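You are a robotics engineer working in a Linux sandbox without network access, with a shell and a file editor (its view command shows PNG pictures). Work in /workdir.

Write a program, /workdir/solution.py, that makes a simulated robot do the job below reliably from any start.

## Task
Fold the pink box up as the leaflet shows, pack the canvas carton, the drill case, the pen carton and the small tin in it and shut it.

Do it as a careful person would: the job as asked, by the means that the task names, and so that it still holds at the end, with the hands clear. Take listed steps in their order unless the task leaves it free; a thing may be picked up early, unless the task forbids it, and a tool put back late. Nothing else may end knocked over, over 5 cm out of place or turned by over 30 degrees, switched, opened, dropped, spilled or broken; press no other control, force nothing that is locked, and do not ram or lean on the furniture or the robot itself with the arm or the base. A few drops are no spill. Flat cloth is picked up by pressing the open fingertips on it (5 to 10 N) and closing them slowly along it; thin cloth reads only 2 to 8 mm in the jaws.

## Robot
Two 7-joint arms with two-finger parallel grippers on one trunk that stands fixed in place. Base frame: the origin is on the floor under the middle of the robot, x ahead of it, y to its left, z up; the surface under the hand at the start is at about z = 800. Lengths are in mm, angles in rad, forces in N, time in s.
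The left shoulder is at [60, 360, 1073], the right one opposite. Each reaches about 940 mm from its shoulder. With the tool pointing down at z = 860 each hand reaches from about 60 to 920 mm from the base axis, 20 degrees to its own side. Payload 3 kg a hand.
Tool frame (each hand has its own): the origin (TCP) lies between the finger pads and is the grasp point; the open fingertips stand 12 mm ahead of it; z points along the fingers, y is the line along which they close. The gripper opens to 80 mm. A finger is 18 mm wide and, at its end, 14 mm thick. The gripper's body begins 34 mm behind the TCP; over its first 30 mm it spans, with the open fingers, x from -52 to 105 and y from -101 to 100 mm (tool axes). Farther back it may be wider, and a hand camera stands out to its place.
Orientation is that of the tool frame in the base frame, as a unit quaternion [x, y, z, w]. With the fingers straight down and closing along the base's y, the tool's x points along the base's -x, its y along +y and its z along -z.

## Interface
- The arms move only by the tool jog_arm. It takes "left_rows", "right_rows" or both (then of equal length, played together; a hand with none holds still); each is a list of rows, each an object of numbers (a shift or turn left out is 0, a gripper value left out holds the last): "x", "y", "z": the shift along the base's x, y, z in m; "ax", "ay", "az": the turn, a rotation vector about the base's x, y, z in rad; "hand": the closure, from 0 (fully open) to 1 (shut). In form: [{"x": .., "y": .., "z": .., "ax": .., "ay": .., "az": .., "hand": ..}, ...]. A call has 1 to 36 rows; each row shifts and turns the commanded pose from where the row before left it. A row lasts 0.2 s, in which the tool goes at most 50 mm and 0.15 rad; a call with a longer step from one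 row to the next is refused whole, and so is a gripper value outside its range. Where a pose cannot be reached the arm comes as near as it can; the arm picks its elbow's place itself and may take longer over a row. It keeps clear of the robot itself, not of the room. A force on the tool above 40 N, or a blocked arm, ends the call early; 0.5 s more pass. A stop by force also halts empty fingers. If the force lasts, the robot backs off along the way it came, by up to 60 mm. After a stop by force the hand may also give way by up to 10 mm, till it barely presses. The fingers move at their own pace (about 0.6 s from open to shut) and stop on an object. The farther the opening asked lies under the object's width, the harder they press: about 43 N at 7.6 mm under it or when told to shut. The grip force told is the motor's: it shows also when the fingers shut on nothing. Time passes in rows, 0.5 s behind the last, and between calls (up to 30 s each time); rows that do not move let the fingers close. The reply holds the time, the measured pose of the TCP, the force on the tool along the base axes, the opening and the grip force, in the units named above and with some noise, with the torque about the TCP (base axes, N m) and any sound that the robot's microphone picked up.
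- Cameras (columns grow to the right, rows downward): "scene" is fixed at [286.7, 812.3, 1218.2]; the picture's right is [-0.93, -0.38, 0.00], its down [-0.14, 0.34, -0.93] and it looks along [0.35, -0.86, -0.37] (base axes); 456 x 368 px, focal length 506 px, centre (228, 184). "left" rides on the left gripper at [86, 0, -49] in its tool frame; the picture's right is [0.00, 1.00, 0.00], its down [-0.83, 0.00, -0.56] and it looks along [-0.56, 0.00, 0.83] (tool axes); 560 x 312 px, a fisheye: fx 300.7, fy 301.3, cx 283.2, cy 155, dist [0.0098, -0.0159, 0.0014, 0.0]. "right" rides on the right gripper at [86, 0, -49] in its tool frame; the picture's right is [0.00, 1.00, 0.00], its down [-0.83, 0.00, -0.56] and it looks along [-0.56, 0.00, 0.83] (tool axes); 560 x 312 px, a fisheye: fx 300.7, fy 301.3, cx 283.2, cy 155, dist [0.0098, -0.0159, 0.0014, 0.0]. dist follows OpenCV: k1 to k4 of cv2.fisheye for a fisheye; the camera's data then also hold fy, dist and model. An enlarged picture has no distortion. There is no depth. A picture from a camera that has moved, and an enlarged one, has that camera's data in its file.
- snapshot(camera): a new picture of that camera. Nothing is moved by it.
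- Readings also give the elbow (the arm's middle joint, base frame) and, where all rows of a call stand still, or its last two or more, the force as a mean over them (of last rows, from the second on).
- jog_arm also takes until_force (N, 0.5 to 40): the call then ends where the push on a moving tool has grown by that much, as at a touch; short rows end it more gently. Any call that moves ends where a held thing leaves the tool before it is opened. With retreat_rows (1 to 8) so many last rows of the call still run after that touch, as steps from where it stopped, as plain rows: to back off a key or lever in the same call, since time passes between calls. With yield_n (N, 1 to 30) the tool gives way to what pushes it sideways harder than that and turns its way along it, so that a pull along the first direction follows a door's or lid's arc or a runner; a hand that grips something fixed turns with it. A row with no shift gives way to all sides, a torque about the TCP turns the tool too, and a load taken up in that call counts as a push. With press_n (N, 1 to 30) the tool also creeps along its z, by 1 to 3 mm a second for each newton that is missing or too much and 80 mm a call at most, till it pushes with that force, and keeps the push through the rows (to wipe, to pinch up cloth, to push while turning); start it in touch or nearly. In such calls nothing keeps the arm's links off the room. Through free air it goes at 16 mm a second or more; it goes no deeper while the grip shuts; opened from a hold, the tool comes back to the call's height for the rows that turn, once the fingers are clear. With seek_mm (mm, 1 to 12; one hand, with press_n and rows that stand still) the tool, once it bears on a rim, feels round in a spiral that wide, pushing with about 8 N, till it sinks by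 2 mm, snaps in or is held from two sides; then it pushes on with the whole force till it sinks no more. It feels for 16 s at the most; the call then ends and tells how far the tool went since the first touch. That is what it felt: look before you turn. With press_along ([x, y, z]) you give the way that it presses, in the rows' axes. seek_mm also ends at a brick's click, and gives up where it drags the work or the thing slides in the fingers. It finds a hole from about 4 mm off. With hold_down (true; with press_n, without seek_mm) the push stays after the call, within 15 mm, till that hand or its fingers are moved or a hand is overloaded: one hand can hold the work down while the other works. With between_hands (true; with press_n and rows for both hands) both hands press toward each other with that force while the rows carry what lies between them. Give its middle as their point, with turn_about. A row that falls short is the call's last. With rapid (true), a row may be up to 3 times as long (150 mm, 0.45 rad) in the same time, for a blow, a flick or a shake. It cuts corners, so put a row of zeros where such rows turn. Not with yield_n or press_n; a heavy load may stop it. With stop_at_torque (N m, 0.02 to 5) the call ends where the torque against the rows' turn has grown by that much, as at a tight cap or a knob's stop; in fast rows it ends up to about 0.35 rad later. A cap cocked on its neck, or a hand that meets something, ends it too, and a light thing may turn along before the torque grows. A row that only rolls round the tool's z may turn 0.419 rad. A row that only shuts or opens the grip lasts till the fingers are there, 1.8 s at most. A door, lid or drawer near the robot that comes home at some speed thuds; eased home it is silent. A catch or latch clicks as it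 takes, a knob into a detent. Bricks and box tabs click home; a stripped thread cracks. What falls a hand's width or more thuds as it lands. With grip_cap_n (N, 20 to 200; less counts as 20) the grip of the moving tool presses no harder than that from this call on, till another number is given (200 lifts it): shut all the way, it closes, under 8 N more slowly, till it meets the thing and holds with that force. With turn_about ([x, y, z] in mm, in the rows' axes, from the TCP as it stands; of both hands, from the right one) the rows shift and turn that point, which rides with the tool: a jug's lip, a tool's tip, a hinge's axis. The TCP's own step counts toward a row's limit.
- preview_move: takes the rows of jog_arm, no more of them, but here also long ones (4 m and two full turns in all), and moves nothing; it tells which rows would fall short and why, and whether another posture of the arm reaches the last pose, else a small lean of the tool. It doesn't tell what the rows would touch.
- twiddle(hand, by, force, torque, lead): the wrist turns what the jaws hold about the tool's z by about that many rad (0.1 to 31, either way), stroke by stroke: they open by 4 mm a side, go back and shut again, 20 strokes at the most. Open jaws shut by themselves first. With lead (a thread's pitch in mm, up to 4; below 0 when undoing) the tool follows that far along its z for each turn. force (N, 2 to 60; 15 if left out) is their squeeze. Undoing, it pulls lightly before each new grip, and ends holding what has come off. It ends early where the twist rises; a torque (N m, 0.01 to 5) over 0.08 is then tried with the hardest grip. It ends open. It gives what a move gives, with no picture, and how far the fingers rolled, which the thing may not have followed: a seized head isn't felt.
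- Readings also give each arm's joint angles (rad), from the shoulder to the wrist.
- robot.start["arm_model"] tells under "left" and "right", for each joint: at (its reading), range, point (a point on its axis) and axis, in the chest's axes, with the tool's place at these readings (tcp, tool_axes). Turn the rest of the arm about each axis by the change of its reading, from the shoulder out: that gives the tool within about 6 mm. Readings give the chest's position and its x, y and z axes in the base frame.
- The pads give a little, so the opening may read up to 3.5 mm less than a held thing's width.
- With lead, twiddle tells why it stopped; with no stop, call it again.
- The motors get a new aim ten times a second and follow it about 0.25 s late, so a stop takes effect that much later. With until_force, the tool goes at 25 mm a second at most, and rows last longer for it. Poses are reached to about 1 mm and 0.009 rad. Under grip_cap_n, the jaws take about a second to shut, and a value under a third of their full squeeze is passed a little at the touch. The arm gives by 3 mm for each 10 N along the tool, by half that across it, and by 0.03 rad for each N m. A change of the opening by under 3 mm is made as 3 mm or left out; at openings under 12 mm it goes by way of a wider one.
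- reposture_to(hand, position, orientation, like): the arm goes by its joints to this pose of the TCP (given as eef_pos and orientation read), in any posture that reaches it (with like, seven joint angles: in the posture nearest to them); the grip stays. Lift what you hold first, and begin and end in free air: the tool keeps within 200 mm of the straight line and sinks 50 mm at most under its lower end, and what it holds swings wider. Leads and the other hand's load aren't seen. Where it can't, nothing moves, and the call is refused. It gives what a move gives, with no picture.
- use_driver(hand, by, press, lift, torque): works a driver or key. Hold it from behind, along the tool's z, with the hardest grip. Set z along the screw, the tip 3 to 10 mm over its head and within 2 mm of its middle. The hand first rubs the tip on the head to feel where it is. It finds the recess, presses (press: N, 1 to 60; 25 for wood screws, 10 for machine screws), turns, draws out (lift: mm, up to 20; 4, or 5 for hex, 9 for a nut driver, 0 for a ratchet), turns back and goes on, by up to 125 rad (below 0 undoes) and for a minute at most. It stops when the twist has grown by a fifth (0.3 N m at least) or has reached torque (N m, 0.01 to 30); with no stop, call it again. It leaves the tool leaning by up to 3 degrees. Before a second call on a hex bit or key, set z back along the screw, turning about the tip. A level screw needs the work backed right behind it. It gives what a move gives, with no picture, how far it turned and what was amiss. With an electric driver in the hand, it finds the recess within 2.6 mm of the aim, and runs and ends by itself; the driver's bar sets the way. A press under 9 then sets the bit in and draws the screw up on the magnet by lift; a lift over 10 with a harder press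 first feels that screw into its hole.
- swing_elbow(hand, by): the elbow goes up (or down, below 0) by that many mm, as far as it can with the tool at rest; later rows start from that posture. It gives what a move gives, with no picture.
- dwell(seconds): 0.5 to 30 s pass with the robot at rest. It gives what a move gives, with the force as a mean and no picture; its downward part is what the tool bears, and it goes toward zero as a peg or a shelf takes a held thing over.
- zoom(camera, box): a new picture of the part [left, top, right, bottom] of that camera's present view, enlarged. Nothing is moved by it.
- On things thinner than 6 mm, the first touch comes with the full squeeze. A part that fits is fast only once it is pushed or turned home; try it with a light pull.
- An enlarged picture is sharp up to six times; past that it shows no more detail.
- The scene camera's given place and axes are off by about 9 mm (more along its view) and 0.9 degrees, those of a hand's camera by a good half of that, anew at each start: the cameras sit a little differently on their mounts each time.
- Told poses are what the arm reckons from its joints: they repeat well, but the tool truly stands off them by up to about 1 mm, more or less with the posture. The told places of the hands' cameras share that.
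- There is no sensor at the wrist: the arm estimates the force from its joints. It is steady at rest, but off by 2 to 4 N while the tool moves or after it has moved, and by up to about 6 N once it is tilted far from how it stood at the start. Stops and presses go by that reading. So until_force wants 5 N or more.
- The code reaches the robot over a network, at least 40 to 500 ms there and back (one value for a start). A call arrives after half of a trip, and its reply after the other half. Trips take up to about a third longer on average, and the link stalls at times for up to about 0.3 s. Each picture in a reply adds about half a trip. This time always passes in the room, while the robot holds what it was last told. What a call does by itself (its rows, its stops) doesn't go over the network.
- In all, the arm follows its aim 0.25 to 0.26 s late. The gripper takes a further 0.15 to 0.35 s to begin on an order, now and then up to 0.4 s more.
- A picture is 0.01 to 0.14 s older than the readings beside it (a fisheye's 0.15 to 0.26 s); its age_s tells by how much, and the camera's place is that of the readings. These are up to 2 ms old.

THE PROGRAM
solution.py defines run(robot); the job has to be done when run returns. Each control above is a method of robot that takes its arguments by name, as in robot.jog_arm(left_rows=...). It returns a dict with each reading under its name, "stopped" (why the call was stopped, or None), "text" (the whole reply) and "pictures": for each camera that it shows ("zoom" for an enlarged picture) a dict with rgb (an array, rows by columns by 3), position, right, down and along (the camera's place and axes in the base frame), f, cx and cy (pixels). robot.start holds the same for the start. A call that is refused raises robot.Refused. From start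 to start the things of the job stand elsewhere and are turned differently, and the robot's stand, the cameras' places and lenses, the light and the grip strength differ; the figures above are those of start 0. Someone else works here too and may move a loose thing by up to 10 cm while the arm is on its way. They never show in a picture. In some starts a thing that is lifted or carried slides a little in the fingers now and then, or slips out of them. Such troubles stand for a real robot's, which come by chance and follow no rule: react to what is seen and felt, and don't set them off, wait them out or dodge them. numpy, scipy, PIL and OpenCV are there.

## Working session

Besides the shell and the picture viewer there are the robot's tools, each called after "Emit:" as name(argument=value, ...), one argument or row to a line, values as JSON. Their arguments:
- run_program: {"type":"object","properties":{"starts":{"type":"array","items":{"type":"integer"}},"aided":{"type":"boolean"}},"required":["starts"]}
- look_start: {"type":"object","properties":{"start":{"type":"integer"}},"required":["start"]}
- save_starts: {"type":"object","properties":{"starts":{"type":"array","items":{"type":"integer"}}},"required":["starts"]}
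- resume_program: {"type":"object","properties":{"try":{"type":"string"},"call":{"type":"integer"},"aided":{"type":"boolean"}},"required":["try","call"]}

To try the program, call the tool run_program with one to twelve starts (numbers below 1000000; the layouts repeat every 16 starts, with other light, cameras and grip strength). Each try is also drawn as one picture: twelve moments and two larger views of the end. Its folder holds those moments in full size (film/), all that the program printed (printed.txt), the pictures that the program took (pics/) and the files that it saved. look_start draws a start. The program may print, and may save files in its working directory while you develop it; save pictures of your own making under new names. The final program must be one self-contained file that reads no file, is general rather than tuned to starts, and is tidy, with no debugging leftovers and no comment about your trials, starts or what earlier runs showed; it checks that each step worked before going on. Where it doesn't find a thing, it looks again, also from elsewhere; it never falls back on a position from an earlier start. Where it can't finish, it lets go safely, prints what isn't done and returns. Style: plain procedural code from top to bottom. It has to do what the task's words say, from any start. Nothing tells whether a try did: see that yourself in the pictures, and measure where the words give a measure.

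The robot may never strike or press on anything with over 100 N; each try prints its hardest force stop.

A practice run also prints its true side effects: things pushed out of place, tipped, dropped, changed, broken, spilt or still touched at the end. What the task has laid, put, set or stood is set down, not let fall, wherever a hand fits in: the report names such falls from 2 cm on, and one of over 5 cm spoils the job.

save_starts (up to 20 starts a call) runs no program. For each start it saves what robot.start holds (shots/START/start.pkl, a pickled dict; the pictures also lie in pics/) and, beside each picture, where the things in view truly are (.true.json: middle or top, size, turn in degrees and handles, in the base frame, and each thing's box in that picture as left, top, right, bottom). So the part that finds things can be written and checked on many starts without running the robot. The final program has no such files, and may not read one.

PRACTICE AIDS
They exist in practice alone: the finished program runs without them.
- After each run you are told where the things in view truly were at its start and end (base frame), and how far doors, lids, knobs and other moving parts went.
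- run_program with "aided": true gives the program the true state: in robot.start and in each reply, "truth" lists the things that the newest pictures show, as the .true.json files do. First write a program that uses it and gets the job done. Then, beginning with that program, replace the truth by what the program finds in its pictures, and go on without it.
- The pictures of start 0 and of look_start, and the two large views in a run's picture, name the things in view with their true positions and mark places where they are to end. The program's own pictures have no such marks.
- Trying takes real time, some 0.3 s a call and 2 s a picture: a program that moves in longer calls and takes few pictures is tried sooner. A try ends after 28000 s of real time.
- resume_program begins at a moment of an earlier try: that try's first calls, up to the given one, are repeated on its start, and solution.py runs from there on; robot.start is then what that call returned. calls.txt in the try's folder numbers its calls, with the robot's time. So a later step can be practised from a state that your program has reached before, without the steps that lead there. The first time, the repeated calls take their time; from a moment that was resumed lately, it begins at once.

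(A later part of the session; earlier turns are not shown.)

```bash
cd /workdir && cat src/f_fold.py
```

```text
# ---------------------------------------------------------------- first look round

def find_blank():
    """Search the table for the flat blank."""
    flat = {name: 0. for name in PANELS if name != 'floor'}
    for x, y in ((420, -380), (520, -250), (520, -520), (380, -100)):
        travel('right', np.array([x, y, 1130.]), DOWN, 80)
        pic = take_picture('right')
        state, score = search(pic, pink(pic)[1], box_faces, dict(flat, x=x + 250., y=float(y)), (260, 300),
                              np.arange(-180, 180, 4), 3, 5)
        if score > 0.6:
            S.box = fit([(pic, pink(pic)[0])], box_faces, state, dict(x=20, y=20, yaw=5), (10, 6, 4))[0]
            return pic
    raise RuntimeError('the pink box is not to be seen')


def mount_spread(hand):
    return {(hand, i): 8 if i < 3 else 0.7 for i in range(6)}


def feel_table():
    """The table's height, from a touch on the blank's floor."""
    spot = world((30, 0, 15.3))
    approach('right', spot + 30 * UP, DOWN, 0)
    if shift('right', -50 * UP, step=5, until_force=7):
        S.table = measured('right')[0][2] - 15.5
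    shift('right', 60 * UP)


def calibrate_right():
    """The blank, seen from several sides, shows how the camera sits on the hand."""
    for _ in range(3):
        S.mount['right'] = np.zeros(6)
        find_blank()
        feel_table()
        pics = [find_blank()]
        pics += [look_at('right', world((0, -70, 0)), yaw, distance, tilt)
                 for yaw, distance, tilt in ((70, 400, 10), (0, 300, 5), (-70, 400, 10))]
        S.box, share = fit([(pic, pink(pic)[0]) for pic in pics], box_faces, S.box,
                           {'x': 30, 'y': 30, 'yaw': 10, **mount_spread('right')}, (16, 10, 6, 4, 3, 3))
        if share > 0.85:
            return pics[0]
    raise RuntimeError("the right hand's pictures do not agree")


def survey():
    """Calibrate, find the table's edge, the leaflet and the four things, and choose where to work."""
    park('left')
    overview = calibrate_right()
    for x, y in ((450, -50), (420, 20), (480, -120)):
        travel('right', np.array([x, y, 1130.]), DOWN, 80)
        pic = take_picture('right')
        score, edge, slope = find_table_edge([overview, pic], (S.box['x'], S.box['y']))
        S.leaflet = find_leaflet(pic, edge)
        if score > 0.14 and S.leaflet:
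            break
    else:
        raise RuntimeError("the table's edge or the leaflet is not to be seen")
    S.edge = edge + slope * (-270 - S.box['y'])
    found = {name: find_item(pic, name, (S.edge + 110, 80), (130, 330)) for name in ITEMS}
    S.items = {name: state for name, state in found.items() if state}
    nearest = min([item_corners(name, state)[:, 1].min() for name, state in S.items.items()] + [S.leaflet[1] + 20])
    S.lane = min(-270, nearest - 165)
    S.free_y = min(nearest, S.leaflet[1])


# ---------------------------------------------------------------- laying the blank at the table's edge

def drag_blank(spot, by, twist):
    """Press the open fingertips on the blank at a spot, and drag it by a shift and a twist."""
    yaw = wrap(S.box['yaw'] + twist / 2, 180) - twist / 2
    start, axes = world((*spot, 15.3)), rz(yaw) @ DOWN
    approach('right', start + 40 * UP, axes, 80)
    move({'right': [(start + 3 * UP, axes)]})
    pressed = start - (10 if twist else 7.5) * UP
    move({'right': [(pressed, axes)]}, step=6)
    if abs(measured('right')[0][2] - start[2]) < 2:
        move({'right': [(pressed + np.r_[by, 0], rz(twist) @ axes)]}, step=7, turn=0.08)
    shift('right', 40 * UP, step=15)


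def lay_blank():
    """Turn the blank, well away from the other things, till its front part hangs over the table's edge."""
    middle, pivot = (0, -75), (-85, -113.5)
    goal = np.array([S.edge + 3, S.lane])
    turning_place = np.array([S.edge + 85, min(S.free_y - 385, S.lane - 85)])
    for _ in range(24):
        see_box()
        twist = wrap(90 - S.box['yaw'])
        miss = goal - world((0, 0, 0))[:2]
        if np.linalg.norm(miss) < 6 and abs(twist) < 2.5:
            return
        spot, now = pivot, world((*pivot, 0))[:2]
        by = (turning_place if abs(twist) > 35 else goal + (rz(90) @ (*pivot, 0))[:2]) - now
        if abs(twist) > 35 and (by[1] < -35 or abs(by[0]) > 40):
            spot, twist = middle, 0
            by[0] = np.clip(by[0], -max(40, -by[1] / 2), max(40, -by[1] / 2))
        by *= 1.1 * min(1, 90 / np.linalg.norm(by))
        try:
            drag_blank(spot, by, np.clip(1.2 * twist, -25, 25))
        except RuntimeError as trouble:
            print(f'drag the blank: {trouble}')
            back_off('right')
    raise RuntimeError("could not lay the blank at the table's edge")


def calibrate_left():
    for _ in range(3):
        see_box()
        park('right')
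        S.mount['left'] = np.zeros(6)
        pics = [look_at('left', world((130, -30, 0)), yaw, distance, tilt)
                for yaw, distance, tilt in ((-50, 360, 0), (0, 330, 10))]
        share = fit([(pic, pink(pic)[0]) for pic in pics], box_faces, S.box, mount_spread('left'),
                    (16, 10, 6, 4, 3, 3))[1]
        park('left')
        if share > 0.8:
            return
    raise RuntimeError("the left hand's pictures do not agree")


# ---------------------------------------------------------------- folding a panel that hangs over the edge

def clamp_and_fold(name, crease, length, top):
    """Take the panel by its free edge, swing it well past upright so that the crease sets, and let go."""
    hinge, outward = world((*crease, 1.5)), box_axes() @ (*PANELS[name][2], 0)
    side = np.sign(np.cross(UP, outward) @ (1, -0.3, 0))

    def on_panel(angle, radius):
        along, across = outward * cos(angle) + UP * sin(angle), UP * cos(angle) - outward * sin(angle)
        return hinge + radius * along, np.c_[np.cross(side * across, -along), side * across, -along]

    radius = length - 0.7
    begin = S.box[name]
    if begin < 14:
        # The jaws come slanting, as the hand's body has no room for more, and wedge the edge between them.
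        begin, wedge = 30, 11
        axes = on_panel(begin, 0)[1]
        bite = hinge + length * outward - 1.5 * UP + side * axes[:, 1] * wedge / 2 + 0.7 * axes[:, 2]
        approach('right', bite + 40 * outward + 90 * UP, axes, 50)
        move({'right': [(bite + 35 * outward + 10 * UP, axes), (bite, axes)]}, step=35)
        set_jaws('right', wedge + 2)
    else:
        begin = max(begin, 30)
        position, axes = on_panel(begin, radius + 40)
        approach('right', position + 60 * UP, axes, 50)
        move({'right': [(position, axes)]})
    move({'right': [on_panel(begin, radius)]}, step=10)
    set_jaws('right', 0)
    if opening('right') < 1:
        raise RuntimeError('the jaws have missed the card')
    move({'right': [on_panel(a, radius) for a in np.linspace(begin, top, 14)[1:]]}, turn=0.148)
    move({'right': [on_panel(a, radius) for a in np.linspace(top, 75, 8)[1:]]}, turn=0.148)
    set_jaws('right', 30)
    position, axes = S.aim['right']
    move({'right': [(position - 40 * axes[:, 2], axes), (position + 90 * UP, on_panel(90, radius)[1])]})
    S.box[name] = 65.


def fold_panel(name, crease, length, top):
    attempt(f'fold the {name}', ['right'], lambda: clamp_and_fold(name, crease, length, top),
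            lambda: crease_within(name, 50, 100, at=(0, min(crease[1] + 110, -40), 0)))


def fold_side_walls():
    see_box()
    for side in ('right', 'left'):
        fold_panel(side + ' wall', (SIDE[side] * 91.5, 68), 53.25, 130)


# ---------------------------------------------------------------- ears

def leaning(side, lean):
    """Hand axes for a side wall: the jaws across it, the hand leaning outward, the camera toward the front."""
    return box_axes() @ ry(SIDE[side] * lean) @ rz(-90) @ DOWN


def wall_pose(side, y, angle, radius=46, spin=0):
    position = world((SIDE[side] * (91.5 + radius * cos(angle)), y, 1.5 + radius * sin(angle)))
    return position, leaning(side, 90 - angle) @ rz(spin)


def hold_wall(side, y, radius=46, spin=0):
    """The hand of that side takes hold of its side wall."""
    position, axes = wall_pose(side, y, np.clip(S.box[side + ' wall'], 66, 90), radius, spin)
    approach(side, position - 45 * axes[:, 2] + 50 * UP, axes, 50)
    move({side: [(position - 45 * axes[:, 2], axes), (position, axes)]}, step=25)
    set_jaws(side, 0)
    if not 1 < opening(side) < 5:
        raise RuntimeError(f'the {side} hand has missed its wall')
    S.holding.add(side)


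def release_wall(hand):
    if hand in S.holding:
        S.holding.discard(hand)
        set_jaws(hand, 40)
        position, axes = S.aim[hand]
        move({hand: [(position - 40 * axes[:, 2], axes), (position - 40 * axes[:, 2] + 50 * UP, axes)]})


def push_ear(side, end):
    """While the other hand holds the box, swing the ear right round with shut fingers, so that its crease sets."""
    other = 'left' if side == 'right' else 'right'
    s, e = SIDE[side], 1 if end == 'front' else -1
    if other not in S.holding:
        hold_wall(other, -10 * e if other == 'left' else 0)
    release_wall(side)
    stretch = np.linalg.norm(world((s * 138, e * 125, 0))[:2] - SHOULDER[side])
    axes = ry(-np.clip((stretch - 760) / 3, 0, 20)) @ leaning(side, 10)

    def beside(angle, gap=14, z=42):
        x, y = 106 - 42 * sin(angle) + gap * cos(angle), 83.3 + 42 * cos(angle) + gap * sin(angle)
        return world((s * x, e * y, z)), axes

    approach(side, *beside(0, 32, 122), 0)
    move({side: [beside(0, 32)]})
    move({side: [beside(a) for a in np.linspace(0, 178, 13)]})
    move({side: [beside(a) for a in np.linspace(178, 60, 5)] + [beside(60, z=130)]})
    S.box.update({f'{side} {end} ear': 90., side + ' wall': 56., other + ' wall': 69.})


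def ear_is_in(side, end):
    name = f'{side} {end} ear'
    see_box({name: np.arange(0, 121, 6), side + ' wall': np.arange(40, 91, 5)}, side,
            (SIDE[side] * 150, 50 if end == 'front' else -70, 0), 320)
    return S.box[name] > 72


def fold_ears():
    for side, end in (('right', 'front'), ('left', 'front'), ('left', 'back'), ('right', 'back')):
        attempt(f'fold the {side} {end} ear', [side], lambda: push_ear(side, end), lambda: ear_is_in(side, end))


# ---------------------------------------------------------------- the front wall and the inner wall

def two_fingers(tip, toward, width, pitch, face=None):
    """A pose with one fingertip at a box point and the other finger that way from it.

    pitch points the fingers toward the back; with face (a normal) the fingertip lies against that plane.
    """
    y = unit(toward)
    z = rx(-pitch) @ -UP
    z = unit(z - y * (z @ y))
    x = np.cross(y, z)
    tip = np.array(tip, float)
    if face is not None:
        tip += face * (8.6 * abs(x @ face) + 6.45 * abs(y @ face))
    return world(tip + y * (width / 2 + 6.45) - z * 12.3), box_axes() @ np.c_[x, y, z], width


def on_inner_wall(x, front, curl, radius):
    """A point on the outside of the inner wall, and the normal there, as it is curled over the front wall."""
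    def ray(angle):
        return np.array([0, cos(angle), sin(angle)])

    top = min(0.85 * curl, 90)
    point = np.array([x, 86.5, 1.5]) + 53.2 * ray(front) + 6.6 * ray(front + top) + (radius - 6.6) * ray(front + curl)
    return point + 1.5 * ray(front + curl - 90), ray(front + curl - 90)


def curl_over(front, curl, radius, low, pitch, x=34):
    """One finger curls the inner wall while the other keeps the left wall upright."""
    point, normal = on_inner_wall(x, front, curl, radius)
    toward = np.array([59, -20, min(0, low - (point + 8 * normal)[2])])
    return two_fingers(point, toward, min(80, np.linalg.norm(toward) - 6.45), pitch, normal)


def raise_front():
    """Get one finger under the overhanging inner wall, and sweep it up with the front wall."""
    approach('left', *two_fingers((57, 222, 110), (58, -10, -20), 80, 25))
    move({'left': [two_fingers(tip, (58, -10, -20), 80, 25) for tip in ((57, 222, 20), (57, 215, -25), (57, 196, -25))]})
    move({'left': [two_fingers((57, 86.5 + r * cos(a), 1.5 + r * sin(a)), (58, -10 - a / 9, -20 - a / 9), 80, 25)
                   for a, r in ((5, 101), (20, 98), (35, 95), (50, 92), (65, 90))]}, step=15)
    point, normal = on_inner_wall(57, 88, 5, 36)
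    move({'left': [two_fingers(point, (58, -20, -44), 80, 10, normal)]}, step=15)


def raise_front_again(front, curl):
    """Push a front wall that has sprung half open upright by its curled inner wall."""
    first = curl_over(front - 10, curl - 10, 32, 39, 0, 62)
    approach('left', first[0] + box_axes() @ (0, 20, 90), first[1], 80)
    move({'left': [first]}, step=20)
    move({'left': [curl_over(a, curl, 34, 38, 0, x) for a, x in zip(np.linspace(front, 88, 4), (58, 45, 36, 34))]},
         step=8)


def roll_front():
    """Raise the front wall, roll the inner wall over the ears, and press its tabs home."""
    park('right')
    hold_wall('right', -55, 40, 180)
    if S.reply['right_elbow'][1] > -335:
        S.reply = S.robot.swing_elbow(hand='right', by=60)
    move({'right': [wall_pose('right', -55, a, 40, 180) for a in (72, 81, 90)]})
    shift('right', -7 * UP, step=4)

    curled = S.box['wall top'] + S.box['inner wall']
    if S.box['front wall'] < 25:
        raise_front()
    else:
        raise_front_again(S.box['front wall'], curled)
    for front, curl, radius, low, pitch in ((90, 15, 36, 42, 10), (90, 45, 40, 39, 5), (90, 70, 44, 36, 0),
                                            (88, 82, 40, 33, 0), (88, 92, 38, 33, 0), (89, 110, 38, 33, 0),
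                                            (89, 130, 38, 33, -5), (89, 150, 38, 33, -8)):
        if curl > curled:
            move({'left': [curl_over(front, curl, radius, low, pitch)]}, step=10)

    # Swing the free finger round to the front, and pinch the two walls together with the inner finger low.
    way = []
    for i, angle in enumerate((-20, 0, 25, 50, 70, 90)):
        point, normal = on_inner_wall(34 + 3 * i, 89, 155, 38)
        way.append(two_fingers(point, (cos(angle), sin(angle), 0), 80, 0, normal))
    move({'left': way}, turn=0.148)
    for y, z, width in ((47.5, 18, 45), (55.5, 14, 24)):
        move({'left': [two_fingers((49, y, z), (0, cos(9), sin(9)), width, 0)]})
    press_tabs_home()


def press_tabs_home():
    """The inner finger keeps the inner wall over its slots while the palm presses on the wall's top."""
    middle, heard = 83.2, S.clicks
    for push in (1.5, 3, 0, 4):
        move({'left': [two_fingers((49, middle - 11.2, 15), (0, cos(9), sin(9)), 3.5, 0)]})
        set_jaws('left', 0)
        for lean in (0, -5, 2):
            move({'left': [two_fingers((49, middle - 11.2, 15), (0, cos(lean), sin(lean)), 9.6, 0)[:2]]}, turn=0.08)
        middle = in_box(measured('left')[0])[1]
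        set_jaws('left', 13)
        for z in (14, 10, 6, 2, -1, -3, -5):
            move({'left': [two_fingers((49, middle - 11.2 + push, z), (0, cos(3), sin(3)), 13, 0)[:2]]}, step=4)
            if z < 0 and force('left')[2] > 18:
                break
        if S.clicks > heard and in_box(measured('left')[0])[2] < 22.5:
            break
    set_jaws('left', 40)
    shift('left', 55 * UP)
    shift('left', box_axes() @ (90, 0, 60))


def front_is_locked():
    park('left')
    release_wall('right')
    names = ('front wall', 'wall top', 'inner wall', 'left wall', 'right wall')
    guesses = [dict(zip(names, map(float, angles)))
               for angles in ((90, 90, 90, 90, 90), (52, 55, 43, 65, 65), (52, 55, 13, 65, 65), (0, 0, 0, 65, 65))]
    see_box({name: np.arange(0, 96, 5) for name in names if name != 'wall top'}, guesses=guesses)
    return min(S.box[name] for name in ('front wall', 'left wall', 'right wall')) > 82


def fold_front():
    release_wall('left')
    park('left')
    stretch = np.hypot(S.edge + 35 - SHOULDER['left'][0], S.lane - SHOULDER['left'][1])
    place_tray(35 - np.clip(1.5 * (stretch - 835), 0, 30), 60, (0, -60, 0))
    attempt('roll the front wall', ['left'], roll_front, front_is_locked)
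    S.box.update({name: 90. for name in PANELS if name.endswith(('ear', 'wall', 'top')) and name != 'back wall'})


# ---------------------------------------------------------------- the lid's wings and flap

def slide_tray(x, y, yaw):
    """Move the tray over the table by its right wall."""
    hold_wall('right', -30, 40, 180)
    position, axes = measured('right')
    position, axes = in_box(position), box_axes().T @ axes
    begin = np.array([S.box['x'], S.box['y'], S.box['yaw']])
    way = []
    for t in np.linspace(0, 1, 13):
        S.box.update(zip(('x', 'y', 'yaw'), begin + t * (np.array([x, y, yaw]) - begin)))
        way.append((world(position), box_axes() @ axes))
    move({'right': way}, step=25, turn=0.1)
    release_wall('right')


def place_tray(inset, yaw, at, slack=8):
    def is_there():
        see_box(at=at)
        return np.hypot(S.box['x'] - S.edge - inset, S.box['y'] - S.lane) < slack and abs(S.box['yaw'] - yaw) < 4

    if not is_there():
        attempt('move the tray', ['right'], lambda: slide_tray(S.edge + inset, S.lane, yaw), is_there)


def flatten_wing(side):
    """One finger holds the lid down while the other lays the wing flat on it, so that the wing then stays upright."""
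    hinge, outward = world((SIDE[side] * 86.7, -237, 0)), box_axes() @ (SIDE[side], 0, 0)
    anchor = -61

    def pad_at(x, z, lift, roll=None, width=None):
        if roll is None:
            roll, width = heading((x - anchor, z - 3)), np.hypot(x - anchor, z - 3) - 12.9
        across, along = outward * cos(roll) + UP * sin(roll), outward * sin(roll) - UP * cos(roll)
        y = across * np.sign(np.cross(outward, -UP) @ (-1, -0.5, 0))
        position = hinge + outward * x + UP * (z + lift) - across * width / 2 - along * 12.3
        return position, np.c_[np.cross(y, along), y, along], width

    approach('right', *pad_at(30, 18, 70))
    move({'right': [pad_at(30, 18, 3)]})
    move({'right': [pad_at(30, 18, -10)]}, step=5)
    press = np.clip(10 + (22 - force('right')[2]) / 2, 7, 14)
    arc = ((21, 21), (12, 25), (4, 27), (-4, 27), (-12, 25), (-20, 21), (-26, 15), (-30, 10), (-31, 7.5))
    move({'right': [pad_at(x, z, -press) for x, z in arc]}, step=2.5, turn=0.04)
    move({'right': [pad_at(x, z, 0, 0, 17)[:2] for x, z in ((-30, 9), (-27, 18), (-17, 33), (-2, 43), (8, 60))]}, step=8)
    shift('right', 50 * UP)
    S.box[side + ' wing'] = 92.


def fold_wings():
    place_tray(195, -90, (0, -130, 0))
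    for side in HANDS:
        fold_panel(side + ' wing', (SIDE[side] * 86.7, -260), 44, 124)


def fold_flap():
    place_tray(97, -25, (0, -130, 0))
    fold_panel('flap', (0, -303), 44, 124)


def set_wings():
    place_tray(100, 0, (0, -130, 0))
    for side in HANDS:
        attempt(f'set the {side} wing upright', ['right'], lambda: flatten_wing(side),
                lambda: crease_within(side + ' wing', 85, 110, at=(0, -150, 0), distance=360,
                                      tilt=24 - 10 * SIDE[side]))
```

```bash
cd /workdir && cat src/g_pack.py src/h_lid.py src/z_run.py
```

```text
# ---------------------------------------------------------------- planning a grip

HAND_BODY = np.array([(x, s * y) for x, y in ((32, 102), (105, 45), (-32, 102), (-52, 45)) for s in (1, -1)])


def footprint(centre, yaw, length, width):
    corners = np.array([(1, 1), (1, -1), (-1, -1), (-1, 1)]) * (length / 2, width / 2)
    return centre + corners @ rz(yaw)[:2, :2].T


def item_corners(name, state):
    return footprint(place_of(state), state['yaw'], ITEMS[name].length, ITEMS[name].width)


def place_of(state):
    return np.array([state['x'], state['y']])


def gap_between(a, b):
    """The gap between two convex outlines; below 0 where they overlap."""
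    gaps = []
    for first, second in ((a, b), (b, a)):
        hull = cv2.convexHull(first.astype(np.float32))[:, 0]
        for side in np.roll(hull, -1, 0) - hull:
            normal = unit((side[1], -side[0]))
            gaps.append((second @ normal).min() - (first @ normal).max())
    return max(gaps)


def room_among_things(name, outline):
    others = [item_corners(other, state) for other, state in S.items.items() if other != name]
    return min(gap_between(outline, other) for other in others + [tray_corners()])


def tray_corners():
    return footprint(place_of(S.box), S.box['yaw'], 186, 176)


def grip_point(name, state, hand, yaw):
    offset = ITEMS[name].grip if hand == 'right' else 0
    return place_of(state) - offset * np.array([cos(yaw), sin(yaw)])


def plan_grip(name, state, hand):
    """The hand's turn that leaves it most room at the thing, and that room."""
    item = ITEMS[name]
    yaws = wrap(state['yaw'], 180) + np.array([0, -180, 180]) if item.length > item.width else np.arange(-90, 91, 15)
    plans = []
    for yaw in yaws[np.abs(yaws) <= 110]:
        tcp = grip_point(name, state, hand, yaw)
        body = tcp + HAND_BODY @ (rz(yaw) @ DOWN)[:2, :2].T
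        room = min(room_among_things(name, footprint(tcp, yaw, 20, item.width + 50)),
                   gap_between(body, tray_corners()),
                   max(S.leaflet[0] + 10 - body[:, 0].max(), S.leaflet[1] - 25 - body[:, 1].max()),
                   785 - np.linalg.norm(tcp - SHOULDER[hand]))
        plans.append((min(room, 12) - abs(yaw + 30 * SIDE[hand]) / 100, yaw, room))
    return max(plans)[1:]


def plan_drag(name, state):
    """The shortest free shift that brings the thing to where a hand has room to grip it, or None."""
    for length in range(20, 121, 15):
        for direction in (180, 210, 150, 240, 120, 270, 90, 315, 45, 0):
            by = length * np.array([cos(direction), sin(direction)])
            goal = dict(state, x=state['x'] + by[0], y=state['y'] + by[1])
            start, end = item_corners(name, state), item_corners(name, goal)
            if (end[:, 0].min() > S.edge + 5 and end[:, 0].max() < S.leaflet[0] - 15
                    and room_among_things(name, np.r_[start + 0.3 * by, end]) > 4
                    and max(plan_grip(name, goal, hand)[1] for hand in HANDS) > 10):
                return by
    return None


# ---------------------------------------------------------------- handling the things

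def find_on_table(name):
    """Look for a thing where it last was, then all over the table."""
    views = [(S.edge + 110, y) for y in (40, 200, -120, S.lane - 230)]
    if name in S.items:
        views.insert(0, place_of(S.items.pop(name)))
    for near in views:
        pic = look_at('right', np.array([S.edge + 110, min(near[1], 190), S.table]), 15, 380, 10)
        state = find_item(pic, name, (S.edge + 110, near[1]), (140, 210))
        if state and gap_between(item_corners(name, state), tray_corners()) > -5:
            S.items[name] = state
            return True
    return False


def find_in_tray(name):
    """Where the thing lies in the tray, as (X, Y, turn from the Y axis), or None."""
    for y, distance, tilt in ((0, 310, 30), (-50, 340, 20), (40, 380, 12)):
        pic = see_box(at=(0, y, 0), distance=distance, tilt=tilt)
        state = find_item(pic, name, place_of(S.box), (76, 70), 3)
        if state:
            turn = wrap(state['yaw'] - S.box['yaw'] - 90, 180) if ITEMS[name].length > ITEMS[name].width else 0
            return (*in_box(np.r_[place_of(state), 0])[:2], turn)
    return None


def drag_item(name, by):
    """Draw a thing over the table with the shut fingertips pressed on its top."""
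    state, item = S.items[name], ITEMS[name]
    hand = 'right' if np.linalg.norm(place_of(state) - SHOULDER['right']) < 780 else 'left'
    take_turn(hand)
    axes = ry(-10) @ DOWN
    start = np.r_[place_of(state) - 3 * unit(by), S.table + item.height] - axes @ (8.6, 0, 12.3)
    approach(hand, start + 90 * UP, axes, 4)
    move({hand: [(start + 8 * UP, axes)]})
    if move({hand: [(start - 8 * UP, axes)]}, step=4, until_force=6):
        move({hand: [(start - 5 * UP, axes), (start - 5 * UP + np.r_[1.1 * by, 0], axes)]}, step=8)
    shift(hand, 90 * UP)
    state.update(x=state['x'] + by[0], y=state['y'] + by[1])


def take_turn(hand):
    """Only one hand at a time works among the things."""
    other = 'left' if hand == 'right' else 'right'
    if np.linalg.norm(S.aim[other][0] - PARK[other]) > 10:
        park(other)


def pick_up(name, hand):
    """Look at the thing from just above it, grip it gently and lift it a little."""
    item = ITEMS[name]
    take_turn(hand)
    for _ in range(3):
        state = S.items[name]
        yaw, room = plan_grip(name, state, hand)
        if room < 0:
            raise RuntimeError(f'no room to grip the {name}')
        axes = rz(yaw) @ DOWN
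        for height in (130, 190):
            approach(hand, np.r_[grip_point(name, state, hand, yaw), S.table + height], axes, 80)
            seen = find_item(take_picture(hand), name, place_of(state), (40, 40))
            if seen:
                break
        else:
            raise RuntimeError(f'the {name} is no longer where it was')
        S.items[name] = seen
        if np.linalg.norm(place_of(seen) - place_of(state)) < 8 and abs(plan_grip(name, seen, hand)[0] - yaw) < 20:
            break
    yaw, room = plan_grip(name, seen, hand)
    if room < -4:
        raise RuntimeError(f'no room to grip the {name}')
    position, axes = np.r_[grip_point(name, seen, hand, yaw), S.table + GRIP_HEIGHT], rz(yaw) @ DOWN
    move({hand: [(position + 85 * UP, axes, item.width + 18), (position + 24 * UP, axes)]}, step=25, turn=0.148)
    if move({hand: [(position, axes)]}, step=6, until_force=8):
        raise RuntimeError(f'the fingers have come down on the {name}')
    set_jaws(hand, 0, grip_cap_n=20)
    if abs(opening(hand) - item.width) > 5:
        raise RuntimeError(f'the fingers have missed the {name}')
    S.load = hand, name
    shift(hand, CARRY_HEIGHT * UP, step=12)


def carry(way):
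    hand, name = S.load
    move({hand: way}, step=25, turn=0.11)
    if abs(opening(hand) - ITEMS[name].width) > 5:
        raise RuntimeError(f'the {name} has slipped')


def set_down(lowest):
    """Lower the held thing till it stands, and open the fingers."""
    hand, name = S.load
    position, axes = S.aim[hand]
    move({hand: [(np.r_[position[:2], min(position[2], lowest + 26)], axes)]}, step=20)
    move({hand: [(np.r_[position[:2], lowest], axes)]}, step=5, until_force=7)
    S.load = None
    set_jaws(hand, ITEMS[name].width + 6, grip_cap_n=200)


def hand_over(name):
    """The left hand brings a far thing within the right hand's reach."""
    spots = [dict(x=S.edge + x, y=y, yaw=0.) for y in np.arange(-20, 141, 40) for x in (100, 80, 120)]
    spot = max(spots, key=lambda s: min(25, plan_grip(name, s, 'right')[1], plan_grip(name, s, 'left')[1],
                                        room_among_things(name, item_corners(name, s))))
    pick_up(name, 'left')
    position, axes = S.aim['left']
    midway = np.array([S.edge + 85, (position[1] + spot['y']) / 2, position[2]])
    carry([(midway, axes), (np.r_[place_of(spot), position[2]], DOWN)])
    set_down(S.table + GRIP_HEIGHT - 1)
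    shift('left', 100 * UP)
    S.items[name] = spot


def shove(name, x, y):
    """With shut fingers, push a thing that lies at (x, y) in the tray to its side wall."""
    item = ITEMS[name]
    s, axes = np.sign(item.shove), box_axes() @ rz(90) @ DOWN
    begin, end = x - s * (item.width / 2 + 21), item.slot[0] + item.shove - s * (item.width / 2 + 11.5)
    move({'right': [(world((begin, y, max(46, in_box(S.aim['right'][0])[2]))), axes)]})
    set_jaws('right', 0)
    move({'right': [(world((begin, y, 46)), axes)]})
    if not move({'right': [(world((begin, y, 25)), axes)]}, step=6, until_force=8):
        move({'right': [(world((end, y, 25)), axes), (world((end - 4 * s, y, 29)), axes)]}, step=8)


def put_in_tray(name):
    item = ITEMS[name]
    pick_up(name, 'right')
    position, axes = S.aim['right']
    inside = box_axes() @ rz(90) @ DOWN
    staging = np.r_[S.edge + 90, S.box['y'] + 200, position[2]]
    slot = world((item.slot[0], item.slot[1] - item.grip, GRIP_HEIGHT + 70))
    halfway = rz((hand_yaw(axes) + hand_yaw(inside)) / 2) @ DOWN
    carry([(staging, axes), (staging, halfway), (staging, inside)])
    carry([(np.r_[staging[:2], slot[2]], inside), (slot, inside)])
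    set_down(S.table + GRIP_HEIGHT + 3)
    del S.items[name]
    if item.shove:
        shift('right', 22 * UP)
        shove(name, *item.slot)
    shift('right', 90 * UP)


def lies_well(name, x, y, turn):
    """Whether the thing leaves the wings and the flap their room, and the middle of the tray free."""
    item = ITEMS[name]
    corners = footprint(np.array([x, y]), 90 + turn, item.length, item.width)
    inside = np.abs(corners[:, 0]).max() < 85.5 and -85 < corners[:, 1].min() and corners[:, 1].max() < 75
    return inside and (not item.shove or abs(x) > abs(item.slot[0] + item.shove) - 4)


def next_move(waiting):
    """The simplest thing to do next: into the tray, over to the right hand, or out of a tight place."""
    ready = [name for name in waiting if name != 'canvas carton'] or waiting
    ready.sort(key=lambda name: S.items[name]['y'])
    for hand, action in (('right', put_in_tray), ('left', hand_over)):
        for name in ready:
            if plan_grip(name, S.items[name], hand)[1] > 3:
                return name, action
    for name in ready + waiting:
        by = plan_drag(name, S.items[name])
        if by is not None:
            return name, lambda name: drag_item(name, by)
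    raise RuntimeError('no room to grip ' + ' or '.join('the ' + name for name in ready))


def drop_load():
    """After trouble: put down what is still held, and take the hands up."""
    if S.load:
        hand, name = S.load
        S.aim[hand] = position, _ = measured(hand)
        over_tray = gap_between(footprint(position[:2], 0, 2, 2), tray_corners()) < 0
        if opening(hand) > ITEMS[name].width - 8:
            set_down(S.table + GRIP_HEIGHT + (3 if over_tray else -1))
        S.load = None
    for hand in HANDS:
        if S.aim[hand][0][2] < S.table + 110:
            set_jaws(hand, opening(hand) + 6, grip_cap_n=200)
            shift(hand, (S.table + 130 - S.aim[hand][0][2]) * UP, exact=False)


def pack():
    waiting = list(ITEMS)
    place_tray(100, 0, (0, -60, 0), slack=12)
    for _ in range(20):
        take_turn('right')
        pic = look_at('right', np.array([S.edge + 110, 110, S.table]), 10, 420, 10)
        for name in list(waiting):
            state = find_item(pic, name, (S.edge + 110, 130), (140, 300))
            if state:
                S.items[name] = state
        for name in [name for name in waiting if name not in S.items]:
            if not find_on_table(name):
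                raise RuntimeError(f'the {name} is not to be seen')
        name, action = next_move(waiting)
        try:
            action(name)
        except RuntimeError as trouble:
            print(f'pack the {name}: {trouble}')
            drop_load()
            S.items.pop(name, None)
        if name not in S.items:
            take_turn('right')
            place = find_in_tray(name)
            for _ in range(2):
                if place and ITEMS[name].shove and not lies_well(name, *place):
                    approach('right', world((place[0], place[1], 110)), box_axes() @ rz(90) @ DOWN, 0)
                    shove(name, *place[:2])
                    shift('right', 90 * UP)
                    place = find_in_tray(name)
            if place:
                print(name, np.round(place, 1), lies_well(name, *place))
                waiting.remove(name)
        if not waiting:
            return
    raise RuntimeError('could not pack ' + ' or '.join('the ' + name for name in waiting))


# ---------------------------------------------------------------- shutting the lid

def backward(angle):
    """The direction of a panel behind the tray that is raised by that angle from lying flat."""
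    return np.array([0, -cos(angle), sin(angle)])


def on_lid(back, lid, radius):
    """A point on the lid's outside, with the back wall and the lid at these angles from the table."""
    return (0, -86.5, 1.5) + 53.3 * backward(back) + radius * backward(lid) + 1.5 * backward(lid - 90)


def flap_grip(lid, flap, slack=0):
    point = on_lid(lid, lid, 163.2 + slack) + 1.5 * backward(lid + 90) + 34.3 * backward(lid + flap)
    return world(point), box_axes() @ rx(90 - lid - flap) @ DOWN


def fingertip_on_lid(back, lid, radius, pitch, spin, width):
    """The right hand's foremost fingertip corner on the lid's outside."""
    axes = rx(pitch) @ rz(spin) @ DOWN
    corner = on_lid(back, lid, radius) + (8.6, 0, 0)
    return world(corner - axes @ (-8.6, width / 2 + 12.9, 12.3)), box_axes() @ axes, width


def cradle(open_by, gap=0):
    """One finger behind the back wall and the other on the lid, which stands open by that angle."""
    rise = 1.5 + 8.8 * cos(open_by) - (2 + gap) * sin(open_by)
    axes = rx(open_by + np.degrees(np.arcsin(rise / 80))) @ DOWN
    return world((0, -88.5 - gap, 46) + axes @ (0, 40, -12.3)), box_axes() @ axes, 80


def from_the_front(point, width):
    """The left hand's fingertips, slanting down from the front, with their lower edge at a box point."""
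    axes = rx(-45) @ rz(-90) @ DOWN
    return world(point - axes @ (-8.6, 0, 12.3)), box_axes() @ axes, width


def on_flap(open_by, flap):
    lid = 180 - open_by
    return on_lid(90, lid, 163.2) + 1.5 * backward(lid + 90) + 24 * backward(lid + flap) + 1.5 * backward(lid + flap - 90)


def steady_tray():
    """The left fingertips press on the front wall's upper edge."""
    edge = np.array([0, 84.4, 59.8])
    approach('left', *from_the_front(edge + (0, 40, 80), 60))
    move({'left': [from_the_front(edge + 4 * UP, 60)]})
    move({'left': [from_the_front(edge - 6 * UP, 60)]}, step=5)


def raise_lid():
    """Lift the lid upright by its flap, so that it afterwards stands high enough to get behind."""
    flap = S.box['flap']
    position, axes = flap_grip(S.box['back wall'], flap)
    approach('right', position - 70 * axes[:, 2], axes, 44)
    move({'right': [(position, axes)]}, step=25)
    set_jaws('right', 0)
    if not 1 < opening('right') < 5:
        raise RuntimeError('the jaws have missed the flap')
    up = np.arange(S.box['back wall'] + 4, 89, 4)
    move({'right': [flap_grip(a, flap - 0.2 * a, 1) for a in up]}, step=18)
    move({'right': [flap_grip(a, flap - 0.36 * (a - 40)) for a in range(82, 39, -6)]}, step=25)
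    set_jaws('right', 60)
    shift('right', 60 * UP)
    S.box['back wall'] = 26.


def swing_lid_over():
    """Get the fingers behind the raised lid, and push it up and over till the hand cradles it.

    The wings pass over the back ears only if the back wall rises first.  So a lid that is
    still in line with the back wall is pushed near its end, and one that is bent near its crease.
    """
    back, bend = S.box['back wall'], S.box['lid']
    if bend < 15:
        way = [(a, a, 150, 45, spin, 0) for a, spin in ((30, 90), (45, 90), (55, 90), (60, 60), (65, 30))]
        way += [(a, a, 150, 45, 0, 4 * (a - 70)) for a in range(70, 91, 4)]
        way += [(90, a, radius, pitch, 0, 80) for a, radius, pitch in ((105, 150, 45), (120, 140, 42), (135, 110, 36))]
        way = [step for step in way if step[1] > back + bend - 3]
    else:
        way = [(a, a + bend, 15, 40, 90, 0) for a in np.linspace(back, 90, 8)]
        way += [(90, 136 + 2 * i, radius, 38 - 2 * i, spin, width)
                for i, (radius, spin, width) in enumerate(((22, 45, 0), (30, 0, 0), (48, 0, 27), (67, 0, 54)))]
    _, _, radius, _, spin, width = way[0]
    position, axes, _ = fingertip_on_lid(back - 13, back + bend - 13, radius, 38, spin, width)
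    behind = position + box_axes() @ (0, -55, 5)
    approach('right', behind + 120 * UP, axes, width)
    move({'right': [(behind, axes), (position, axes)]})
    move({'right': [fingertip_on_lid(*step) for step in way + [(90, 145, 85, 30, 0, 80)]]}, step=20, turn=0.148)
    move({'right': [cradle(35, 8), cradle(34)]}, step=5, turn=0.06)


def tuck_flap():
    """The left fingertips bend the flap in behind the front wall while the right hand lowers the lid."""
    shift('left', box_axes() @ (0, 70, 20))
    move({'right': [cradle(28), cradle(21)]}, step=5, turn=0.06)
    touch = on_flap(21, min(S.box['flap'], 64))
    move({'left': [from_the_front(touch + off, 40) for off in ((0, 25, 20), (0, 5, 3))]}, step=25)
    move({'left': [from_the_front(on_flap(21, a), 40) for a in (70, 85, 95, 105, 116)]}, step=4)
    tips = [on_flap(a, 116) for a in (19, 17, 15, 13.5)] + [np.array((0, y, 69.)) for y in (70.5, 73, 76)]
    move({'left': [from_the_front(tip, 40) for tip in tips],
          'right': [cradle(a) for a in (19, 17, 14.5, 12, 10.5, 9, 7.5)]}, step=40)
    move({'left': [from_the_front(np.array(point), 40) for point in ((0, 100, 75), (0, 160, 130))]}, step=25)
    move({'right': [cradle(4), cradle(0)]}, step=5, turn=0.04)
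    shift('right', box_axes() @ (0, -3, 8), step=4)
    shift('right', 120 * UP, step=20)


def close_lid():
    steady_tray()
    for _ in range(2):
        if S.box['back wall'] < 21:
            raise_lid()
            see_box({'back wall': np.arange(0, 61, 3), 'flap': np.arange(40, 91, 5)}, at=(0, -230, 40), distance=330)
    if S.box['back wall'] < 21:
        raise RuntimeError('the lid does not stay raised')
    swing_lid_over()
    tuck_flap()


def lid_is_shut():
    park('left')
    guesses = [{'back wall': float(back), 'lid': float(lid), 'flap': 88. if back + lid > 160 else 60.}
               for back in range(0, 91, 5) for lid in range(0, min(back + 21, 96), 5)]
    see_box({'back wall': np.arange(0, 91, 3), 'lid': np.arange(0, 97, 3), 'flap': np.arange(40, 91, 5)},
            at=(0, -190, 40), distance=420, tilt=10, guesses=guesses)
    return S.box['back wall'] > 82 and S.box['back wall'] + S.box['lid'] > 175


def shut_lid():
    park('left')
    park('right')
    place_tray(100, 0, (0, -130, 0), slack=12)
    attempt('shut the lid', HANDS, close_lid, lid_is_shut)
    park('right')


# ---------------------------------------------------------------- the job

STEPS = (
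    ('look round', survey),
    ("lay the blank at the table's edge", lay_blank),
    ("calibrate the left hand's camera", calibrate_left),
    ('fold the side walls', fold_side_walls),
    ('fold the ears', fold_ears),
    ('roll the front wall', fold_front),
    ("fold the lid's wings", fold_wings),
    ("fold the lid's flap", fold_flap),
    ('set the wings upright', set_wings),
    ('pack the four things', pack),
    ('shut the lid', shut_lid),
)


def let_go():
    for hand in HANDS:
        try:
            drop_load()
            back_off(hand)
            park(hand)
        except (RuntimeError, S.robot.Refused) as trouble:
            print(f'The {hand} hand could not be taken clear: {trouble}')


def run(robot):
    S.robot, S.reply = robot, robot.start
    S.aim = {hand: measured(hand) for hand in HANDS}
    S.mount = {hand: np.zeros(6) for hand in HANDS}
    S.table, S.holding, S.load, S.clicks = 800., set(), None, 0
    for i, (_, step) in enumerate(STEPS):
        try:
            step()
        except (RuntimeError, robot.Refused) as trouble:
            print(f'Stopped: {trouble}.  Not done: ' + '; '.join(what for what, _ in STEPS[i:]) + '.')
            let_go()
            return
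    print('The box is folded, packed and shut.')
```

```bash
cd /workdir && cat dev/build.py dev/tail.py dev/exp3.py dev/sm.sh dev/lg.sh; ls runs | tail -30
```

```text
"""build.py final | dev [first last state_run]"""
import sys,glob,re
s=''.join(open(f).read() for f in sorted(glob.glob('/workdir/src/*.py')))
s=re.sub(r'\n{4,}','\n\n\n',s)
if sys.argv[1]=='dev':
    a=sys.argv[2:]+['0','99',''][len(sys.argv)-2:]
    s+=f"\n_FIRST, _LAST, _STATE = {a[0]}, {a[1]}, '{a[2]}'\n"+open('/workdir/dev/tail.py').read()
import os
if os.environ.get('EXP'): s+=open(os.environ['EXP']).read()
open('/workdir/solution.py','w').write(s); compile(s,'s','exec')


# ======================= DEV TAIL =======================
import pickle as _pk, traceback as _tb, glob as _gl, sys as _sys
np.set_printoptions(precision=1, suppress=True, linewidth=200)
_D = SimpleNamespace(n=0, T={}, pics=[], last={})
def _log(*a):
    with open('log.txt', 'a') as f: print(*a, file=f)
_TN = {'left side': 'left wall', 'right side': 'right wall', 'left lid wing': 'left wing', 'right lid wing': 'right wing', 'lid flap': 'flap'}
def _ab(n): return {'front wall': 'FW', 'back wall': 'BW', 'left wing': 'lwg', 'right wing': 'rwg', 'flap': 'flap', 'lid': 'lid'}.get(n, ''.join(w[0] for w in n.split()))
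def _wrapcall(robot, name):
    f = getattr(robot, name)
    def g(**k):
        r = f(**k); _D.n += 1
        if r.get('truth') and r.get('pictures'):
            _D.last = {_TN.get(t['name'].replace('pink box ', ''), t['name'].replace('pink box ', '')): t for t in r['truth']}; _D.T.update(_D.last)
        if name in ('jog_arm', 'reposture_to', 'swing_elbow'):
            fr = _sys._getframe(1); who = []
            while fr and len(who) < 2:
                if fr.f_code.co_name not in ('move', 'shift', 'set_jaws', 'g', '<lambda>', 'attempt'): who.append(fr.f_code.co_name)
                fr = fr.f_back
            extra = [l[:150] for l in r['text'].split('\n') if not l.startswith(('time_s', 'left_', 'right_', 'chest', 'left joints', 'right joints', 'stops so far')) and l.strip()]
            s = ''
            for h in HANDS:
                if h + '_rows' in k or k.get('hand') == h:
                    p = np.array(r[h + '_eef_pos']); s += f" {h[0]} {in_box(p) if hasattr(S, 'box') else p} F {np.array(r[h + '_wrist_force'])} w {r[h + '_gripper_width']} J [{' '.join('%.2f' % q for q in r[h + '_joint angles'])}]"
            _log('!' if extra else '#', _D.n, '<'.join(who), s, *extra)
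        return r
    return g
class _R: pass
_take = take_picture
def take_picture(hand):
    pic = _take(hand); _D.pics.append(dict(n=_D.n, pic=pic, truth=_D.last, mount={h: S.mount[h].copy() for h in HANDS}, box=dict(getattr(S, 'box', {})), table=S.table)); return pic
_find_box = find_box
def find_box(pic, guesses, unknown):
    st, cover = _find_box(pic, guesses, unknown); _D.pics[-1].update(args=(guesses, unknown), result=dict(st))
    s = f"@ {_D.n} {pic['hand'][0]} box {st['x']:.1f},{st['y']:.1f},{st['yaw']:.1f} cov {cover:.2f}"
    t = _D.last.get('pink box')
    if t: s += f" err {st['x'] - t['centre'][0]:.1f},{st['y'] - t['centre'][1]:.1f},{wrap(st['yaw'] - t['yaw'] - 180):.1f}"
    for n in PANELS:
        if n != 'floor' and (n in unknown or (n in _D.last and abs(_D.last[n]['now'] - st[n]) > 4)):
            s += f" {_ab(n)}={st[n]:.0f}" + (f"({_D.last[n]['now']:.0f})" if n in _D.last else '')
    _log(s); return st, cover
_find_item = find_item
def find_item(pic, name, near, reach, z=0.):
    r = _find_item(pic, name, near, reach, z); t = _D.last.get(name)
    _log('i', _D.n, pic['hand'][0], name, '-' if r is None else f"{r['x']:.0f},{r['y']:.0f},{r['yaw']:.0f} s {r['score']:.2f}",
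         '' if not t else f"truth {t['centre']}" if r is None else f"err {r['x'] - t['centre'][0]:.1f},{r['y'] - t['centre'][1]:.1f},{wrap(r['yaw'] - t['yaw'], 180):.0f} z {t['centre'][2]} tilt {t['tilt']}")
    return r
def print(*a, **k):
    if 'file' in k: return __builtins__['print'](*a, **k) if isinstance(__builtins__, dict) else __builtins__.print(*a, **k)
    _log('P', *a); _sys.stdout.write(' '.join(map(str, a)) + '\n')
def _stage(i, what, step):
    def f():
        if i == _FIRST and _STATE:
            d = _pk.load(open(_gl.glob(f'/workdir/runs/{_STATE}*/state{i}.pkl')[0], 'rb')); _D.n = d.pop('n'); vars(S).update(d)
        _pk.dump({'n': _D.n, **{k: v for k, v in vars(S).items() if k not in ('robot',)}}, open(f'state{i}.pkl', 'wb'))
        _log('==', i, what, 'call', _D.n); step()
        if i == 0: _log('S', 'table', round(S.table, 1), 'edge', round(S.edge), 'leaflet', np.array(S.leaflet), 'lane', round(S.lane), S.mount['right'])
    return what, f
STEPS = [_stage(i, *s) for i, s in enumerate(STEPS)][_FIRST:_LAST + 1]
_run = run
def run(robot):
    r = _R(); r.start, r.Refused = robot.start, robot.Refused
    for n in ('jog_arm', 'snapshot', 'reposture_to', 'dwell', 'zoom', 'preview_move', 'swing_elbow'): setattr(r, n, _wrapcall(robot, n))
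    try: _run(r)
    except Exception: _log(_tb.format_exc())
    _pk.dump({'n': _D.n, **{k: v for k, v in vars(S).items() if k not in ('robot',)}}, open(f'state{_LAST + 1}.pkl', 'wb'))
    _log('== end call', _D.n)
    for p in _D.pics: p['pic']['clear'] = p['pic']['clear'].astype(np.uint8)
    _pk.dump(_D.pics, open('pics.pkl', 'wb'))

def _exp():
    front_is_locked(); fold_front()
STEPS=[_stage(5,'exp',_exp)]
#!/bin/bash
# sm.sh glob: short summary (prints, extra-text calls except benign, weak fits)
for d in $(ls -d /workdir/runs/$1*); do echo "--- $d $(grep '^==' $d/log.txt | sed -E 's/== ([0-9]+|end).* call /\1:/' | tr '\n' ' ')"; python3 - $d/log.txt <<'P'
import sys,re
for l in open(sys.argv[1]):
    l=re.sub(r' J \[[^]]*\]','',l.rstrip())
    if l[:1] in '#=': continue
    if l[:1]=='@':
        m=re.search(r'cov (\S+)(?: err (\S+),(\S+),(\S+))?',l); e=[abs(float(x or 0)) for x in m.groups()]
        bad=any(abs(int(a)-int(b))>5 for a,b in re.findall(r'=(-?\d+)\((-?\d+)\)',l))
        if e[0]>.72 and max(e[1:3])<2.6 and e[3]<1.6 and not bad: continue
    if l[:1]=='i':
        m=re.search(r' s (\S+)(?: err (\S+),(\S+),(\S+))?',l)
        if m and float(m.group(1))>.6 and (m.group(2) is None or max(abs(float(m.group(2))),abs(float(m.group(3))))<3.5): continue
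    if l[:1]=='!' and ('as was asked' in l and re.search('feel_table|set_down|drag_item',l) or l.endswith('heard: click, click')): continue
    if l[:1]=='P' and l.endswith('True'): continue
    print(l.replace('the commanded pose is now the measured one','').replace('(the readings are from after the stop)','').replace('out of reach, approached as far as the arm can','OOR')[:200])
P
done
#!/bin/bash
# lg.sh [glob] [grep pattern to drop]: print log of run(s)
for d in $(ls -d /workdir/runs/${1:-$(ls /workdir/runs | tail -1)}*); do echo "--- $d"; grep -vE "${2:-^#}" $d/log.txt | sed -E 's/ J \[[^]]*\]//g' | cut -c1-${W:-220}; done
041_start4
041_start5
041_start8
041_start9
042_start4
043_start11
043_start2
043_start8
044_start13
045_start10
046_start10
047_start10
048_start10
049_start10
050_start1
050_start4
050_start5
050_start9
051_start5
052_start5
053_start4
054_start4
055_start0
055_start2
055_start3
055_start6
055_start7
055_start8
056_start8
tmp8
```

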